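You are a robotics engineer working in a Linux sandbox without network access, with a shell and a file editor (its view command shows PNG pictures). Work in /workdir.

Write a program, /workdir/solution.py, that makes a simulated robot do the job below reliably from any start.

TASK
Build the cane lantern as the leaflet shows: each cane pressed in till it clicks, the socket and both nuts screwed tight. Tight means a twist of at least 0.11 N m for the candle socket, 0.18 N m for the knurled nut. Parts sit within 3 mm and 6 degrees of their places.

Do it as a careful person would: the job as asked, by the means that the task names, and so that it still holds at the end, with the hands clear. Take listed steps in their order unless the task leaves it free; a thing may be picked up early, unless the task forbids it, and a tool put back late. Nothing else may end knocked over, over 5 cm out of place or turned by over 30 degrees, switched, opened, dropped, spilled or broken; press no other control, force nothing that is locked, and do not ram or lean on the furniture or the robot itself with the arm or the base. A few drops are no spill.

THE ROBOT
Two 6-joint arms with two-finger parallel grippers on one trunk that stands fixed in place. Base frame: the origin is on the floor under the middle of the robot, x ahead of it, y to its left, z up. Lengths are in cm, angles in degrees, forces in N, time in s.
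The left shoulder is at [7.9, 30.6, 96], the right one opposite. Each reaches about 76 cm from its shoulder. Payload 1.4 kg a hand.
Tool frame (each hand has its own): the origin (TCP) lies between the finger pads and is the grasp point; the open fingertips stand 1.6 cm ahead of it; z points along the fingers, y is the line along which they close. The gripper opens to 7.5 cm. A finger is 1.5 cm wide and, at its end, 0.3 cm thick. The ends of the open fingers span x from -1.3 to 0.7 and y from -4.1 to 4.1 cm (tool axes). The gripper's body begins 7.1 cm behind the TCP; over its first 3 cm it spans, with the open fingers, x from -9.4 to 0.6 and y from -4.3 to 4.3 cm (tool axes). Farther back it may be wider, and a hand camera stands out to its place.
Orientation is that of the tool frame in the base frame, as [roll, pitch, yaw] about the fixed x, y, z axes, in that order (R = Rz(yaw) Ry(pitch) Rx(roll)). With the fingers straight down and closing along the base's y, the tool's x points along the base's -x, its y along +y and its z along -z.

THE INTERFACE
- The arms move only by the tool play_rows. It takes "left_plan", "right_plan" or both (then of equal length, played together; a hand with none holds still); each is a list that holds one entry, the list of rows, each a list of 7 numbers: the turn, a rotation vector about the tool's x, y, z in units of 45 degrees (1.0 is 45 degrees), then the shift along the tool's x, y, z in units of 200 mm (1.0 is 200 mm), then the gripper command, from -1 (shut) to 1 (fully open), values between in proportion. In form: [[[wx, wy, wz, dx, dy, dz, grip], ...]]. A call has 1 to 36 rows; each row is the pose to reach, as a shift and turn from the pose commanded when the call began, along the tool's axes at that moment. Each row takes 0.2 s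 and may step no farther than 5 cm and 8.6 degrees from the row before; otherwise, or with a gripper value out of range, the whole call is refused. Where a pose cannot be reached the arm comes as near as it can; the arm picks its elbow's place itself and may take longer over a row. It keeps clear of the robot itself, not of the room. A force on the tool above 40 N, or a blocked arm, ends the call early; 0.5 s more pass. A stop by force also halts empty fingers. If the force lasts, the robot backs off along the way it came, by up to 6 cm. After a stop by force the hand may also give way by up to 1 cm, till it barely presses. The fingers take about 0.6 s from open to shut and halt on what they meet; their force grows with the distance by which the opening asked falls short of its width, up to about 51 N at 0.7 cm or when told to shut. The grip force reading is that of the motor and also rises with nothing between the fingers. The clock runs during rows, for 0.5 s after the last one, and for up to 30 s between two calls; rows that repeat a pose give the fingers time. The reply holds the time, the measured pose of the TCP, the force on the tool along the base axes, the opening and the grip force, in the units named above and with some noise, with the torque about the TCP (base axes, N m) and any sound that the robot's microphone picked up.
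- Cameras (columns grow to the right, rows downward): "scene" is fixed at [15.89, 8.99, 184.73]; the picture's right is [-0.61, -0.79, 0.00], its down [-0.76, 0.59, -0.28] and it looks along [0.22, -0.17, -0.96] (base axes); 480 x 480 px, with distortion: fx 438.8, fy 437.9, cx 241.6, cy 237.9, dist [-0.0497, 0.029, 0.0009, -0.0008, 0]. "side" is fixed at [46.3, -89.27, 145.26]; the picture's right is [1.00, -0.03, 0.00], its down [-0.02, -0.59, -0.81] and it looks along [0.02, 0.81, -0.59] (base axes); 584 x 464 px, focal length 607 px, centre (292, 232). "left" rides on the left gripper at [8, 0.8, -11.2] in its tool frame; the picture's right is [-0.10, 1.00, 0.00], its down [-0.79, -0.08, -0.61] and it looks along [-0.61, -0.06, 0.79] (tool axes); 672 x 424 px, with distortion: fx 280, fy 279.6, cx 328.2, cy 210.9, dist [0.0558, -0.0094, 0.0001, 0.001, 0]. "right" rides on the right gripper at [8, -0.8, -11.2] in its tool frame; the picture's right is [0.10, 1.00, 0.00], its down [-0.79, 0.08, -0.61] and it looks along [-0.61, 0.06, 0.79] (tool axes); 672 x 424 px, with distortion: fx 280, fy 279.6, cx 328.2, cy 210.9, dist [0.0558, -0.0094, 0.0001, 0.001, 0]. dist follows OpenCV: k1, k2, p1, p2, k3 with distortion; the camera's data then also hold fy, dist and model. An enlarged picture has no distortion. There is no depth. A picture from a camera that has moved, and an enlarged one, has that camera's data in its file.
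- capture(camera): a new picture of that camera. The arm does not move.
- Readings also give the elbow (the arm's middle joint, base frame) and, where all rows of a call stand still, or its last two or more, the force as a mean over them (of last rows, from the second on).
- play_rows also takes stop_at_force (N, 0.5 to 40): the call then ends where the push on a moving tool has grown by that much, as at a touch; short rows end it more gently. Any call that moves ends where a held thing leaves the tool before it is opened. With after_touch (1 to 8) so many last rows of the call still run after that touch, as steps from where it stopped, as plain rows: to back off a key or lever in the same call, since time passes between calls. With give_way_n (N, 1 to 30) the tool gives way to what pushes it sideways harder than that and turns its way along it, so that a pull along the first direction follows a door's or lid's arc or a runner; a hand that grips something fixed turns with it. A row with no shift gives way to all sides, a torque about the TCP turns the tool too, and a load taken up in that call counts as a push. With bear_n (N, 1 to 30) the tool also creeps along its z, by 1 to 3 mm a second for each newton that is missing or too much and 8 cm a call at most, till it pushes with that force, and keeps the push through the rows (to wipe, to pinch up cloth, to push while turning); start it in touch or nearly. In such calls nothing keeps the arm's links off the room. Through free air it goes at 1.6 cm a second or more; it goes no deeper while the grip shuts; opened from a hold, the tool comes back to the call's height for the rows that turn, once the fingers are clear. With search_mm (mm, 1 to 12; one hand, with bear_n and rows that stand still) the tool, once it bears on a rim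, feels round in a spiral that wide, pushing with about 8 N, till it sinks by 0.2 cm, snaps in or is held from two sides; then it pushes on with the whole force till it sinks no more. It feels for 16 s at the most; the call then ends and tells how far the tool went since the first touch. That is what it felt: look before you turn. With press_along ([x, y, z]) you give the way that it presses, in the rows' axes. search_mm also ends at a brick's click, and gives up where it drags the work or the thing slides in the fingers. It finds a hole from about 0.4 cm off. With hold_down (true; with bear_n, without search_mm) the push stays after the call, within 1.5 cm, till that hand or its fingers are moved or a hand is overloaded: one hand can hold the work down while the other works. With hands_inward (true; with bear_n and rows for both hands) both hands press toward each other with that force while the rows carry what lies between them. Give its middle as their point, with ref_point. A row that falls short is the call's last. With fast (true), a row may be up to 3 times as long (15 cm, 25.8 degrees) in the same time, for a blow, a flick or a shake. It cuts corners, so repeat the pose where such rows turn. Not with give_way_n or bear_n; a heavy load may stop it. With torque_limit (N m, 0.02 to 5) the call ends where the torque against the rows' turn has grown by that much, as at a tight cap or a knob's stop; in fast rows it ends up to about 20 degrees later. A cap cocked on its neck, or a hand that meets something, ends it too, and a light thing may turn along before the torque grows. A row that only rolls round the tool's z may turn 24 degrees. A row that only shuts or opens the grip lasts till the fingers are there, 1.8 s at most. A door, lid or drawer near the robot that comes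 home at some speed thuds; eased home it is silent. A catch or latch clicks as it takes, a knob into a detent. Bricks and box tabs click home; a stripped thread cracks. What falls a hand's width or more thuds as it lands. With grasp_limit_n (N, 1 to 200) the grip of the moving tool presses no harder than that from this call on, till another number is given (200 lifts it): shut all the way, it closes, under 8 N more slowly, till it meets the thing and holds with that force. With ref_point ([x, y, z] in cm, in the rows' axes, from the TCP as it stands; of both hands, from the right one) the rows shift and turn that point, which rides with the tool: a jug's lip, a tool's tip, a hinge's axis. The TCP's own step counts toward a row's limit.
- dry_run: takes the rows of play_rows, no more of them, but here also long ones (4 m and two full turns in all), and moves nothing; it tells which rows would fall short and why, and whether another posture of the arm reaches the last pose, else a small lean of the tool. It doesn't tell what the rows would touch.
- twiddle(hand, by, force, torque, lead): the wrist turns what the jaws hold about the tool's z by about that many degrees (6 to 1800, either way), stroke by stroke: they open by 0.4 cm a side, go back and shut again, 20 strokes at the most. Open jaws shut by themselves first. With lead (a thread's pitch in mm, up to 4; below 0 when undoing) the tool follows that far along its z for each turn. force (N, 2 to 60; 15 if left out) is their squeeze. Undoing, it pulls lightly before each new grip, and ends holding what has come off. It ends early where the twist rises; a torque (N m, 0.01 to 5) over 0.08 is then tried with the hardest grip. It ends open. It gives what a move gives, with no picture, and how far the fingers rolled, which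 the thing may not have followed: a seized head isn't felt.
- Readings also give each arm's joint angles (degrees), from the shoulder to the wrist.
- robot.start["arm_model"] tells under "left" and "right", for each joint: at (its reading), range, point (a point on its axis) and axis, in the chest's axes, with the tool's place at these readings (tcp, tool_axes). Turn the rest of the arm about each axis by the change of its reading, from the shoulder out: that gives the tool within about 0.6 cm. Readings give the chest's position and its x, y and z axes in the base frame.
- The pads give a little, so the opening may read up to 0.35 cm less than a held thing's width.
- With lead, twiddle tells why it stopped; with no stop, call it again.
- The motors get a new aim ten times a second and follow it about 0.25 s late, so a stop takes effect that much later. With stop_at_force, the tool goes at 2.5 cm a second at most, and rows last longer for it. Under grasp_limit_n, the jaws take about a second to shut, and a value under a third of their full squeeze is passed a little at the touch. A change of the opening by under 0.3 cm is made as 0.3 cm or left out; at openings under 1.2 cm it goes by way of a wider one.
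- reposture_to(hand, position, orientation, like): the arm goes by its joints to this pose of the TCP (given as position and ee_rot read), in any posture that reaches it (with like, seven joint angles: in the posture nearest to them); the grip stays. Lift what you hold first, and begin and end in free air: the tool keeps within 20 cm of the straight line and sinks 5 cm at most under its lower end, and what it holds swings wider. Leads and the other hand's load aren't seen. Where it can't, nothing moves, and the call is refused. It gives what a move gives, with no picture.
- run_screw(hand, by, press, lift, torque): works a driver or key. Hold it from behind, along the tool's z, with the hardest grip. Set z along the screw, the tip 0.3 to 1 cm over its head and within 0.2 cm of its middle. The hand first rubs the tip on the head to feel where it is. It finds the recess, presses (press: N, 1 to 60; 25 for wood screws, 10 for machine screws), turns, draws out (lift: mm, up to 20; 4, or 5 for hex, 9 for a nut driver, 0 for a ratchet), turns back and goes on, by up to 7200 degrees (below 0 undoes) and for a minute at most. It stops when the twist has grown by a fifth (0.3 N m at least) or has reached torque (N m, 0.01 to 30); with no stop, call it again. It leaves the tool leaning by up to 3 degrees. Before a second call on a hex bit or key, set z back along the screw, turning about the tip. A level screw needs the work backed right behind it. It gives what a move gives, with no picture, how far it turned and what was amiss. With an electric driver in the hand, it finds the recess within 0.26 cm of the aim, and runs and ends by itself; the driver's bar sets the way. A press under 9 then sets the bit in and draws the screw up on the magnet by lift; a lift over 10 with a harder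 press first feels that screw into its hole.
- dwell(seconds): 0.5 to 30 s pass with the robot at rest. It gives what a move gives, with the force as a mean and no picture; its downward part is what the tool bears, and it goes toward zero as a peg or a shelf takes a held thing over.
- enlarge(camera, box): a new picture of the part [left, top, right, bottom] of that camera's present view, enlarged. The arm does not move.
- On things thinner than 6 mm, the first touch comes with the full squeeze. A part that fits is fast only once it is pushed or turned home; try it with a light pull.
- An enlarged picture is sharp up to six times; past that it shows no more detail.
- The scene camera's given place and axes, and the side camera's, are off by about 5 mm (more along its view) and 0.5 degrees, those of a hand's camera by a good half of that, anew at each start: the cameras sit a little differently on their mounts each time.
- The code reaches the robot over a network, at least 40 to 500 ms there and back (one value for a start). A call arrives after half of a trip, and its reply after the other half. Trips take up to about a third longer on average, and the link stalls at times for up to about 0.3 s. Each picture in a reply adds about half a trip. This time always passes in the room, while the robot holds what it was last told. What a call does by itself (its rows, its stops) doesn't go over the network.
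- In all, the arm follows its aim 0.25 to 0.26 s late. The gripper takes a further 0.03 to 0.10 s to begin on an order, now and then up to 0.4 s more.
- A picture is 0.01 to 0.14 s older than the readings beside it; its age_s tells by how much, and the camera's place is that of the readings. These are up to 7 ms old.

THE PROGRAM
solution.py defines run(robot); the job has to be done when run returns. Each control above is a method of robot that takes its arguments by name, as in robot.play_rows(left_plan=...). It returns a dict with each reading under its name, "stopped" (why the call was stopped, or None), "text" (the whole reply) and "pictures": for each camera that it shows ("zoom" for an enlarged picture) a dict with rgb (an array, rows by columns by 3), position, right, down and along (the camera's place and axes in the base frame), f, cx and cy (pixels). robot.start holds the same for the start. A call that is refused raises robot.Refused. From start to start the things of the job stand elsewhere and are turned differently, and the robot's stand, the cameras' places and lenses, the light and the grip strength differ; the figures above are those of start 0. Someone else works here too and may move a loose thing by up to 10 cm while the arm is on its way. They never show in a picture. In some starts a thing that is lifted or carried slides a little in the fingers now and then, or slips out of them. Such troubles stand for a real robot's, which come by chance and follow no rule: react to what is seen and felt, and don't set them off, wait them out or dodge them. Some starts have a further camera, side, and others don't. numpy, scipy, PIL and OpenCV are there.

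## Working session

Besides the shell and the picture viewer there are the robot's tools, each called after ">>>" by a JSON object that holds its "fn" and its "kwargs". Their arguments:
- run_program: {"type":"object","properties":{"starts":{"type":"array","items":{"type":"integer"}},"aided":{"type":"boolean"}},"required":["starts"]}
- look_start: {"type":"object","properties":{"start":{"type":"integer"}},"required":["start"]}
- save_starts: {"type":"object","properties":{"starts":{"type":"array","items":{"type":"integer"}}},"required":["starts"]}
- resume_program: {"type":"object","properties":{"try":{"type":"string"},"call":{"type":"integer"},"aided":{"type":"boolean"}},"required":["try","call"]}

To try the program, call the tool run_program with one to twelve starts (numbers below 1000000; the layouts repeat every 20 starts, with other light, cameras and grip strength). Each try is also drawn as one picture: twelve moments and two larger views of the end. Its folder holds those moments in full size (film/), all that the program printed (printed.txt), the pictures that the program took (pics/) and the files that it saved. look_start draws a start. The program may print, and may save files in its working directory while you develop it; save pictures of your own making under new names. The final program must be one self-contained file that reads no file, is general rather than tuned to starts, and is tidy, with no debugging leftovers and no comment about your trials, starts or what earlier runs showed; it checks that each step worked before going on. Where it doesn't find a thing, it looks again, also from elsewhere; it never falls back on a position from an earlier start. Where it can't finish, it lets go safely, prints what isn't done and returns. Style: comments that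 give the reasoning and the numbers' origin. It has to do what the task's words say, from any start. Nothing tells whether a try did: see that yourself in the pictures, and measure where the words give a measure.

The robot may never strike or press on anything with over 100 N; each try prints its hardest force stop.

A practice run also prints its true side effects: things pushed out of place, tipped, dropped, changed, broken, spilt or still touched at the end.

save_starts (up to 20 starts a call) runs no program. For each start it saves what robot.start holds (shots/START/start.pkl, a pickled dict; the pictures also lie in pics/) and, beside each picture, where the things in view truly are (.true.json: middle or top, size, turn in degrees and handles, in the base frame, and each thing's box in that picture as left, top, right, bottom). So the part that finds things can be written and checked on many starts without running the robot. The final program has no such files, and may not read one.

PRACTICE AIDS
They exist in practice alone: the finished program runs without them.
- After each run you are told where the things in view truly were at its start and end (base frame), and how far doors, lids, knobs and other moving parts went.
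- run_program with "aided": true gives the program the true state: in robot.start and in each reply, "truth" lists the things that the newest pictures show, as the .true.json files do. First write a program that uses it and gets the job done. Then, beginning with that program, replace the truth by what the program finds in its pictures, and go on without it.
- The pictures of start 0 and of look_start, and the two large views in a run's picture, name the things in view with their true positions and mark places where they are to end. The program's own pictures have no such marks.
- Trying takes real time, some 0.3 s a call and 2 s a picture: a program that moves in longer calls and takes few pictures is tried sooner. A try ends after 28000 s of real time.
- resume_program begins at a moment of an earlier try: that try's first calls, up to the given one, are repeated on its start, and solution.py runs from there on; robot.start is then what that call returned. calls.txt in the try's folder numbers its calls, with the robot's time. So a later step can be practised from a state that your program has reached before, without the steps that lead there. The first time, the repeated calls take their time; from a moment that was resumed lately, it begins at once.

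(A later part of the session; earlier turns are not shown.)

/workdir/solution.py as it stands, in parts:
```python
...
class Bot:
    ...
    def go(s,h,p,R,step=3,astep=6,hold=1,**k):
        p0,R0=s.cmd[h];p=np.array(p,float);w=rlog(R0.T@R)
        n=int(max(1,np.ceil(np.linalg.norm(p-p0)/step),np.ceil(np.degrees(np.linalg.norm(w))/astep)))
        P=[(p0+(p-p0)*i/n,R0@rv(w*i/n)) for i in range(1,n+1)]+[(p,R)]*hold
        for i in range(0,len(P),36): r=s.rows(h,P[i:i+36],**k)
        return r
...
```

View /workdir/tmp/a.png

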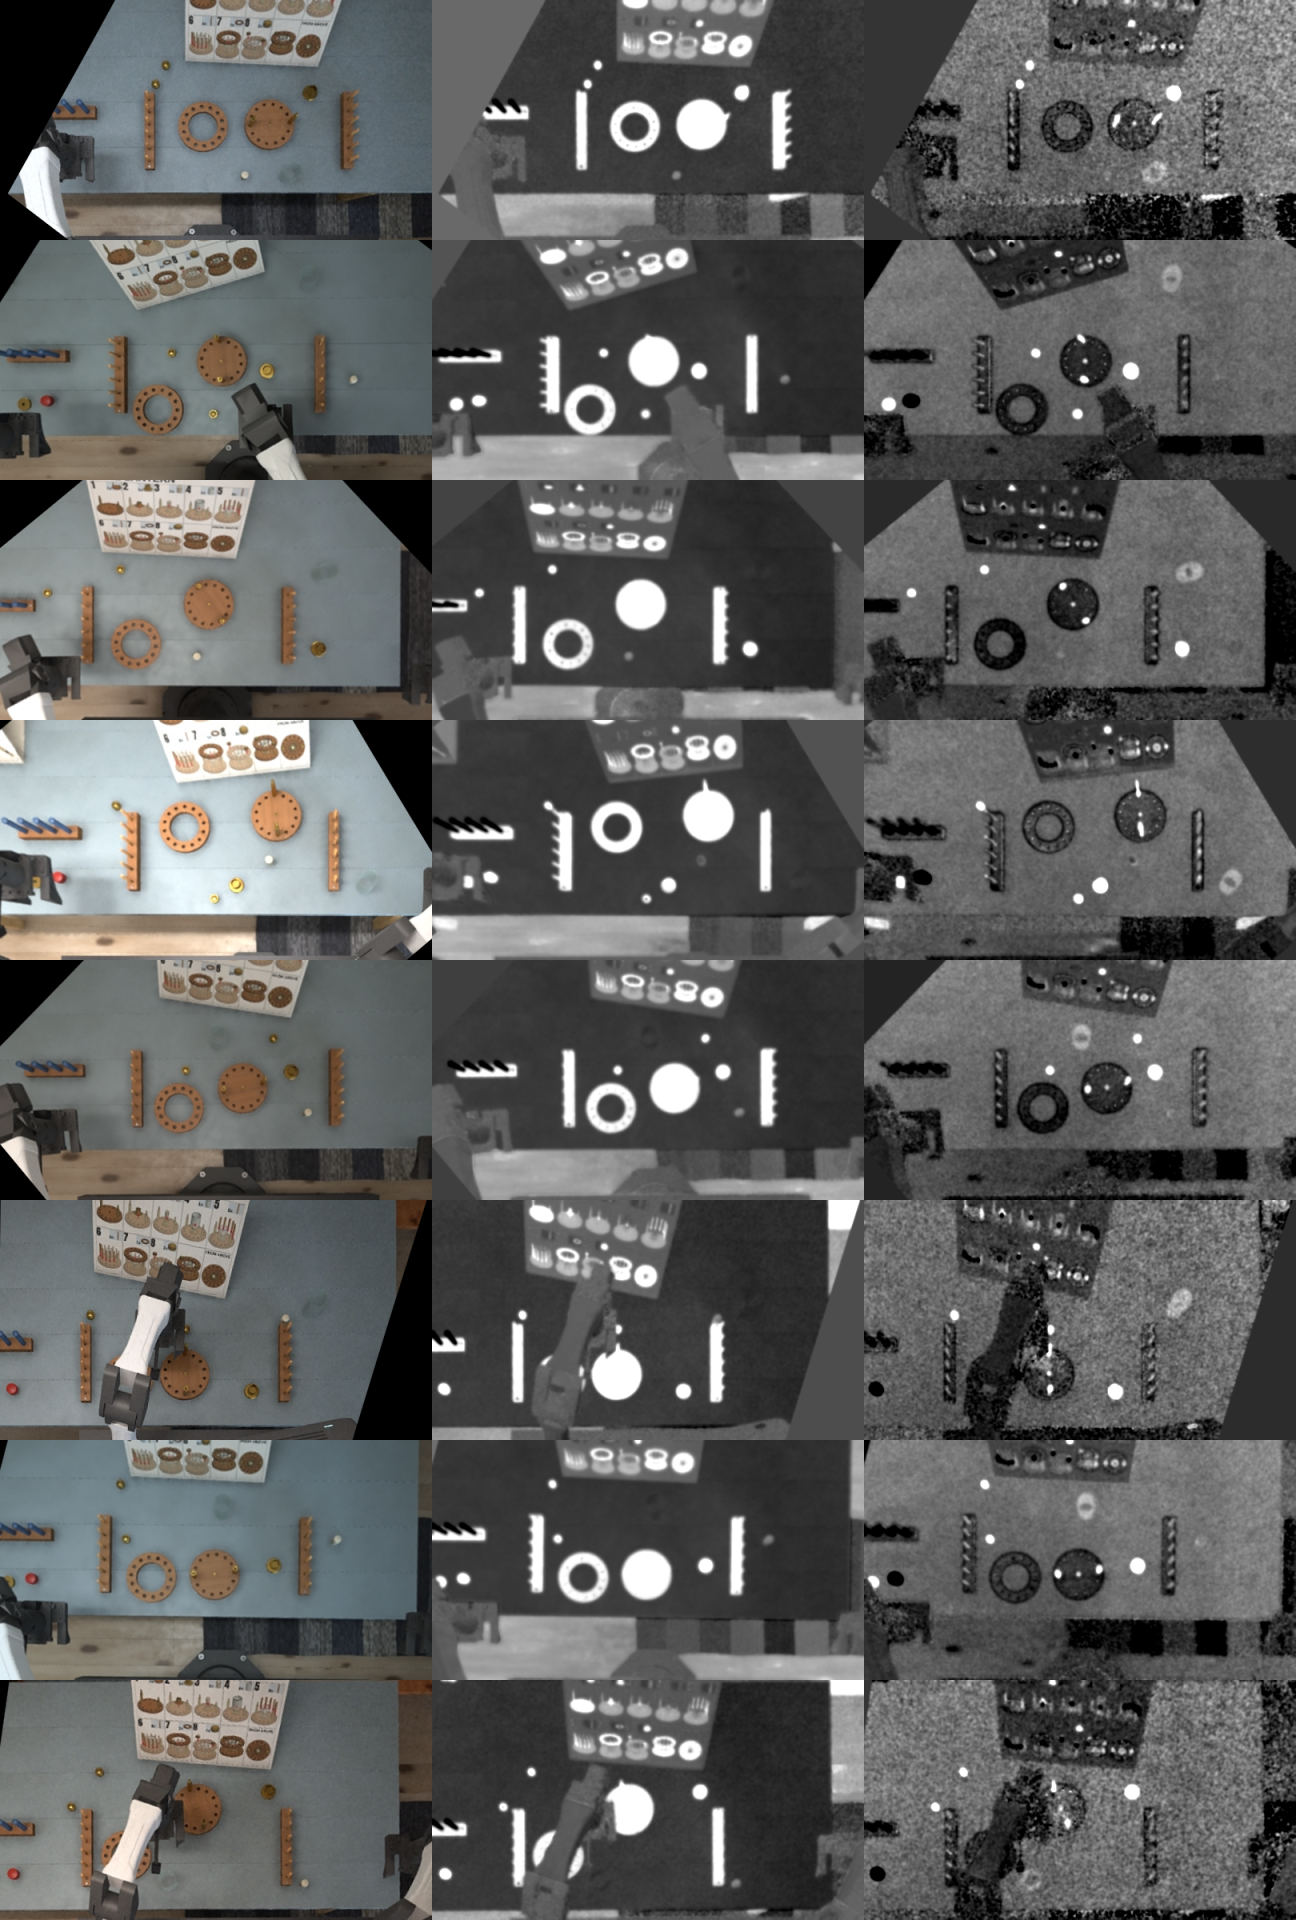

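```bash
cd /workdir; mkdir -p src; cat > src/a_geom.py <<'EOF'
"""Build the cane lantern: socket, candle, glass, twelve canes, ring and two nuts.

Lengths are in cm and angles in degrees unless a name says otherwise.  Poses are 4x4 matrices in the base
frame.  The scene camera finds the parts to about a centimetre.  Everything finer is seen by the hand that does
the work, by fitting a part's outline to an enlarged picture shortly before it is taken or put down.
"""
import cv2
import numpy as np
from scipy.ndimage import gaussian_filter1d
from scipy.optimize import least_squares

UP = np.array([0.0, 0.0, 1.0])


class Setback(Exception):
    """A step did not work; whoever catches this looks again and has another go."""


# ---------------------------------------------------------------- geometry

def rot(vector):
    """The rotation matrix of a rotation vector in degrees."""
    return cv2.Rodrigues(np.radians(np.asarray(vector, float)))[0]


def rotvec(R):
    return np.degrees(cv2.Rodrigues(np.ascontiguousarray(R))[0].ravel())


def squared_up(M):
    """The rotation nearest to a matrix of rounded axes."""
    U, _, V = np.linalg.svd(M)
    return U @ V


def frame(position=(0, 0, 0), R=None):
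    T = np.eye(4)
    T[:3, 3] = position
    if R is not None:
        T[:3, :3] = R
    return T


def inv(T):
    return frame(-T[:3, :3].T @ T[:3, 3], T[:3, :3].T)


def carried(T, points):
    return np.asarray(points, float) @ T[:3, :3].T + T[:3, 3]


def nudged(T, step):
    """T shifted by step[:3] and turned about its own origin by step[3:], both along the base axes."""
    return frame(T[:3, 3] + step[:3], rot(step[3:6]) @ T[:3, :3])


def gap_to(T, goal):
    """The step that nudges T onto goal."""
    return np.r_[goal[:3, 3] - T[:3, 3], rotvec(goal[:3, :3] @ T[:3, :3].T)]


def raised(T, height):
    return frame(T[:3, 3] + height * UP, T[:3, :3])


def upright(position, yaw=0.0):
    return frame(position, rot(yaw * UP))


def bearing(vector):
    return np.degrees(np.arctan2(vector[1], vector[0]))


def toward(angle):
    a = np.radians(angle)
    return np.stack([np.cos(a), np.sin(a), 0 * a], -1)


def wrapped(angle, period=360.0):
    return (angle + period / 2) % period - period / 2


def tilt_of(T):
    return np.degrees(np.arccos(np.clip(T[2, 2], -1, 1)))


def flat_distance(a, b):
    return np.linalg.norm((np.asarray(a) - b)[..., :2], axis=-1)


def hand_pose(position, heading, lean=0.0):
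    """Fingers down and closing level, leaning forward by lean; the camera looks along heading."""
    return frame(position, rot(heading * UP) @ rot([0, -lean, 0]) @ np.diag([-1.0, 1.0, -1.0]))


def heading_of(T):
    return bearing(T[:3, 1]) - 90

EOF
cat > src/c_view.py <<'EOF'

# ---------------------------------------------------------------- pictures

class View:
    """A picture with its camera."""

    def __init__(self, picture, pose=None):
        self.rgb = picture.get('rgb')
        self.pose = self.stated_pose(picture) if pose is None else pose
        self.f = np.array([picture['f'], picture.get('fy', picture['f'])], float)
        self.centre = np.array([picture['cx'], picture['cy']], float)
        self.dist = np.array(picture.get('dist', [0] * 5), float)
        self.size = np.array(self.rgb.shape[1::-1])
        self._tones = None

    @staticmethod
    def stated_pose(picture):
        axes = np.array([picture['right'], picture['down'], picture['along']], float).T
        return frame(picture['position'], squared_up(axes))

    @property
    def tones(self):
        if self._tones is None:
            self._tones = tones_of(cv2.GaussianBlur(self.rgb.astype(np.float32), (0, 0), 1.0))
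        return self._tones

    def project(self, points):
        X = (np.asarray(points, float) - self.pose[:3, 3]) @ self.pose[:3, :3]
        depth = np.maximum(X[..., 2], 0.5)
        x, y = X[..., 0] / depth, X[..., 1] / depth
        if self.dist.any():
            k1, k2, p1, p2, k3 = self.dist
            r = np.minimum(x * x + y * y, 2.5)  # beyond the picture's corners the polynomial would fold back
            g = 1 + r * (k1 + r * (k2 + r * k3))
            x, y = x * g + 2 * p1 * x * y + p2 * (r + 2 * x * x), y * g + p1 * (r + 2 * y * y) + 2 * p2 * x * y
        return np.stack([x, y], -1) * self.f + self.centre

    def shows(self, pixels, margin=0):
        return np.all((pixels >= margin) & (pixels <= self.size - 1 - margin), axis=-1)

    def pixels_per_cm(self, point):
        return self.f[0] / max((point - self.pose[:3, 3]) @ self.pose[:3, 2], 1.0)

    def box_round(self, points):
        """The part of the picture that holds these points, or None if they are out of sight."""
        pixels = self.project(points)
        low, high = np.maximum(pixels.min(0), 0), np.minimum(pixels.max(0), self.size)
        return [int(v) for v in np.r_[low, high]] if np.all(high - low > 12) else None


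WARM, GREEN, LIGHT = 0, 1, 2


def tones_of(rgb):
    """Log colour ratios, which shade and exposure hardly change, and log brightness.

    Against the blue-grey table WARM is about +1 for wood and brass and +0.2 for the candle.  GREEN is about
    +0.3 for brass, -0.05 for wood and +0.03 for the glass.
    """
    r, g, b = np.log(np.moveaxis(rgb, -1, 0) + 8)
    return np.stack([r - b, g - (r + b) / 2, (r + g) / 2], -1).astype(np.float32)


def sampled(image, pixels):
    pixels = pixels.astype(np.float32)
    return cv2.remap(image, pixels[..., 0], pixels[..., 1], cv2.INTER_LINEAR, borderMode=cv2.BORDER_REPLICATE)

EOF
cat > src/e_arm.py <<'EOF'

# ---------------------------------------------------------------- one arm

JOINTS = [0, 1, 3, 4, 5, 6]  # the third of the seven listed joints never moves
SPRINGS = np.radians([80, 80, 80, 10, 10, 10])  # N m per degree that a joint lags, from pressing on a table
FULL_OPENING = 7.5


class Arm:
    """Moves one arm to true poses.

    The readings are off by some degrees, nearly all of it as a fixed offset in each joint.  Once these offsets
    and the camera's seat are known, poses are converted between "as read" and "true" both ways.
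    """

    def __init__(self, robot, side):
        self.robot, self.side = robot, side
        start, model = robot.start, robot.start['arm_model'][side]
        chest = frame(start['chest position'], squared_up(np.array(start['chest axes']).T))
        self.rest = np.array(model['at'])[JOINTS]
        self.limits = np.array(model['range'], float)[JOINTS]
        self.pivots = carried(chest, np.array(model['point'])[JOINTS])
        self.axes = np.array(model['axis'])[JOINTS] @ chest[:3, :3].T
        self.axes /= np.linalg.norm(self.axes, axis=1)[:, None]
        self.rest_tool = chest @ frame(model['tcp'], squared_up(np.array(model['tool_axes']).T))
        self.shoulder = self.pivots[0]
        self.outward = np.sign(self.shoulder[1])
        self.offsets = np.zeros(6)
        self.opening = FULL_OPENING
        self.take_readings(start)
        self.command = self.read.copy()
        self.lens = start['pictures'][side]
        self.stated_seat = inv(self.read) @ View.stated_pose(self.lens)
        self.seat = self.stated_seat.copy()

    # Kinematics

    def forward(self, q):
        """The tool's pose, and its Jacobian in cm and degrees per degree."""
        R, t, axes, pivots = np.eye(3), np.zeros(3), [], []
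        for axis, pivot, angle in zip(self.axes, self.pivots, q - self.rest):
            axes.append(R @ axis)
            pivots.append(R @ pivot + t)
            turn = rot(axis * angle)
            t, R = t + R @ (pivot - turn @ pivot), R @ turn
        T = frame(t, R) @ self.rest_tool
        return T, np.vstack([np.radians(np.cross(axes, T[:3, 3] - pivots)).T, np.transpose(axes)])

    def solve(self, T):
        """Joint angles for a pose, and how far (cm, or 3 degrees) they fall short of it."""
        swing = bearing(T[:3, 3] - self.shoulder)
        q = np.array([swing * self.axes[0, 2], 30, 95, 50, 90, 0.0])
        seed, jacobian = self.forward(q)
        q[5] = wrapped(heading_of(T) - heading_of(seed)) * np.sign(jacobian[5, 5])
        weight = np.array([1, 1, 1, 0.35, 0.35, 0.35])
        for _ in range(30):
            q = np.clip(q, *self.limits.T)
            now, jacobian = self.forward(q)
            miss, jacobian = gap_to(now, T) * weight, jacobian * weight[:, None]
            if np.linalg.norm(miss) < 0.003:
                break
            step = np.linalg.solve(jacobian.T @ jacobian + 1e-4 * np.eye(6), jacobian.T @ miss)
            q = q + step * min(1, 25 / np.abs(step).max())
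        return q, np.linalg.norm(miss)

    def slack(self, T):
        """Degrees left to the nearest joint stop at a true pose; negative where it is out of reach."""
        q, miss = self.solve(T)
        if miss > 0.05:
            return -miss
        q = q - self.offsets
        room = np.minimum(q - self.limits[:, 0], self.limits[:, 1] - q)
        room[2] -= 25  # the elbow is straight at about 15 degrees, and a nearly straight arm is hard to steer
        return room.min()

    def as_true(self, read, q):
        return self.forward(q + self.offsets)[0] @ inv(self.forward(q)[0]) @ read

    def as_read(self, T):
        q = self.solve(T)[0]
        return self.forward(q - self.offsets)[0] @ inv(self.forward(q)[0]) @ T

    # Readings

    def take_readings(self, reply):
        roll, pitch, yaw = reply[self.side + '_ee_rot']
        self.read = frame(reply[self.side + '_position'], rot([0, 0, yaw]) @ rot([0, pitch, 0]) @ rot([roll, 0, 0]))
        self.q = np.array(reply[self.side + '_joint angles'])[JOINTS]
        self.width = reply[self.side + '_width']
        self.force = np.array(reply.get(self.side + '_mean force', reply[self.side + '_contact_force']))
        self.reply = reply

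    @property
    def pose(self):
        return self.as_true(self.read, self.q)

    @property
    def lag(self):
        """How far the tool stays above its command: 0.2 to 0.5 going down in free air, more on contact."""
        return self.read[2, 3] - self.command[2, 3]

    def look(self, points=None):
        """A picture from the hand's camera at its true pose, enlarged round the points if some are given."""
        box = None if points is None else View(self.lens, self.pose @ self.seat).box_round(points)
        if box is None:
            picture = self.robot.capture(camera=self.side)['pictures'][self.side]
        else:
            picture = self.robot.enlarge(camera=self.side, box=box)['pictures']['zoom']
        self.read = View.stated_pose(picture) @ inv(self.stated_seat)
        return View(picture, self.pose @ self.seat)

    # Moves

    def play(self, commands, openings=None, **options):
        """Play commands (poses as read), one a row, with the opening asked in each row."""
        openings = [self.opening] * len(commands) if openings is None else openings
        for first in range(0, len(commands), 36):
            part = commands[first:first + 36]
            steps = [inv(self.command) @ T for T in part]
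            rows = [np.r_[rotvec(s[:3, :3]) / 45, s[:3, 3] / 20, 2 * w / FULL_OPENING - 1].tolist()
                    for s, w in zip(steps, openings[first:])]
            self.take_readings(self.robot.play_rows(**{self.side + '_plan': [rows]}, **options))
            self.command, self.opening = part[-1], openings[first + len(part) - 1]
            if self.reply['stopped']:
                self.command = self.read.copy()
                return False
        return True

    def path(self, start, goal, speed):
        """Rows from one command to another, swinging round the shoulder as the arm does."""
        def about_shoulder(T):
            arm = T[:3, 3] - self.shoulder
            swing = bearing(arm)
            roll = wrapped(heading_of(T) - swing)
            return np.array([np.hypot(*arm[:2]), swing, arm[2], roll]), rot(-(swing + roll) * UP) @ T[:3, :3]

        (a, Ra), (b, Rb) = about_shoulder(start), about_shoulder(goal)
        bend = rotvec(Ra.T @ Rb)
        length = np.linalg.norm([b[0] - a[0], np.radians(b[1] - a[1]) * max(a[0], b[0]), b[2] - a[2]])
        turn = np.hypot(b[1] + b[3] - a[1] - a[3], np.linalg.norm(bend))
        count = int(max(1, np.ceil(length / (0.2 * speed)), np.ceil(turn / 7.5)))  # a row lasts 0.2 s
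        rows = []
        for s in np.arange(1, count + 1) / count:
            reach, swing, height, roll = a + (b - a) * s
            rows.append(frame(self.shoulder + reach * toward(swing) + height * UP,
                              rot((swing + roll) * UP) @ Ra @ rot(bend * s)))
        return rows

    def move(self, *goals, speed=16.0, opening=None):
        """Go through true poses, at speed in cm/s, and rest a row at the last."""
        rows = [self.command]
        for goal in goals:
            rows += self.path(rows[-1], self.as_read(goal), speed)
        if opening is not None:
            self.opening = opening
        if not self.play(rows[1:] + rows[-1:]):
            raise Setback('a move was stopped: %s' % self.reply['stopped'])

    def steer(self, goal, speed=4.0):
        """A short move to a true pose that makes up for the way the tool now trails its command."""
        target = nudged(self.command, gap_to(self.read, self.as_read(goal)))
        if not self.play(self.path(self.command, target, speed) + [target]):
            raise Setback('a move was stopped: %s' % self.reply['stopped'])

    def grip(self, opening, force=None):
        options = {} if force is None else {'grasp_limit_n': force}
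        self.play([self.command] * 2, [opening] * 2, **options)

    def park(self):
        """Out to the side, where the arm hides nothing of the table and leaves the other one room."""
        swing = 70 * self.outward
        goal = hand_pose(np.r_[(self.shoulder + 27 * toward(swing))[:2], self.shoulder[2] + 2], swing, 10)
        self.move(goal, speed=20)

EOF
cat > dev_tiles.py <<'EOF'
import pickle
def run(robot):
    arms=[Arm(robot,s) for s in('left','right')]
    for a in arms: a.park()
    full=robot.capture(camera='scene')['pictures']['scene'];v=View(full);out=[full]
    for x in(22,53):
        for y in(-62,-31,0,31):
            box=v.box_round([[x+i,y+j,75] for i in(0,31) for j in(0,31)])
            if box: out.append(robot.enlarge(camera='scene',box=box)['pictures']['zoom'])
    pickle.dump(out,open('tiles.pkl','wb'))
EOF
cat src/a_geom.py src/c_view.py src/e_arm.py dev_tiles.py > solution.py
cat src/a_geom.py src/c_view.py src/e_arm.py > tmp/lib.py; cat > t3.py <<'EOF'
exec(open('tmp/lib.py').read())
import pickle,time
class R: start=pickle.load(open('shots/0/start.pkl','rb'))
for s in('left','right'):
    a=Arm(R,s);t=time.time()
    print(a.solve(a.read),a.q,time.time()-t)
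    for d in (40,46,48,48.5,48.8):print(a.solve(hand_pose(a.shoulder*[1,1,0]+[d,0,80],0)))
    print(a.solve(hand_pose([40,0,80],60*-a.outward,20)),a.stated_seat.round(3))
EOF
python3 t3.py
```

```text
(array([-16.54375841,   6.62258634, 101.73896416,  71.2235302 ,
        90.71320375, -16.21752294]), np.float64(0.0004713560060618924)) [-16.5   6.7 101.7  71.2  90.7 -16.3] 0.0010650157928466797
(array([-3.18330470e-02,  4.68414183e+01,  8.03621129e+01,  5.27971792e+01,
        9.00005756e+01, -4.41452330e-03]), np.float64(7.792616382928682e-05))
(array([-3.11668429e-02,  6.28766347e+01,  5.00404784e+01,  6.70830491e+01,
        9.00005755e+01, -3.74816673e-03]), np.float64(0.000393530688630465))
(array([-3.09786428e-02,  7.24660250e+01,  3.11399734e+01,  7.63919825e+01,
        9.00005757e+01, -3.55916590e-03]), np.float64(0.0015440824048661569))
(array([-3.09338085e-02,  7.75729193e+01,  2.08640121e+01,  8.15601142e+01,
        9.00005757e+01, -3.51394934e-03]), np.float64(0.0018518769944158627))
(array([-3.09026248e-02,  8.01028466e+01,  1.57135911e+01,  8.39339298e+01,
        9.00005898e+01, -3.38830948e-03]), np.float64(0.13781502983869628))
(array([ 40.77222829,  40.69901039,  91.18909733,  29.14392033,
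        83.54215636, -18.1203762 ]), np.float64(1.2072449523715047e-05)) [[-1.0000e-01 -7.8700e-01 -6.0900e-01  8.0380e+00]
 [ 9.9500e-01 -7.8000e-02 -6.2000e-02  6.9900e-01]
 [ 2.0000e-03 -6.1300e-01  7.9000e-01 -1.1229e+01]
 [ 0.0000e+00  0.0000e+00  0.0000e+00  1.0000e+00]]
(array([-50.6571936 ,   3.21844708,  91.16200525,  84.6815964 ,
        90.90550146, -50.49508493]), np.float64(3.813078574217602e-05)) [-50.7   3.2  91.2  84.7  90.8 -50.5] 0.0007967948913574219
(array([ 2.22879446e-02,  4.68351410e+01,  8.03602996e+01,  5.28049822e+01,
        9.00029845e+01, -7.07721790e-03]), np.float64(7.7640702648645e-05))
(array([ 2.27134605e-02,  6.28575353e+01,  5.00684848e+01,  6.70738607e+01,
        9.00029845e+01, -6.65159884e-03]), np.float64(0.0003897810602400152))
(array([ 2.28336124e-02,  7.24159340e+01,  3.12333189e+01,  7.63485329e+01,
        9.00029844e+01, -6.53113315e-03]), np.float64(0.0014911075226185706))
(array([ 2.28622314e-02,  7.74431007e+01,  2.11216242e+01,  8.14325501e+01,
        9.00029844e+01, -6.50242237e-03]), np.float64(0.001601373901760161))
(array([ 2.28751653e-02,  8.03177230e+01,  1.52660787e+01,  8.41662319e+01,
        9.00029762e+01, -6.45074375e-03]), np.float64(0.12927931445473903))
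(array([ 40.78882091,  40.70786501,  91.15785095,  29.16941282,
        83.53199271, -18.15879129]), np.float64(1.2077502191433296e-05)) [[ 9.6000e-02 -7.8600e-01 -6.1100e-01  7.9070e+00]
 [ 9.9500e-01  7.6000e-02  5.8000e-02 -9.2800e-01]
 [ 1.0000e-03 -6.1300e-01  7.9000e-01 -1.1038e+01]
 [ 0.0000e+00  0.0000e+00  0.0000e+00  1.0000e+00]]
```

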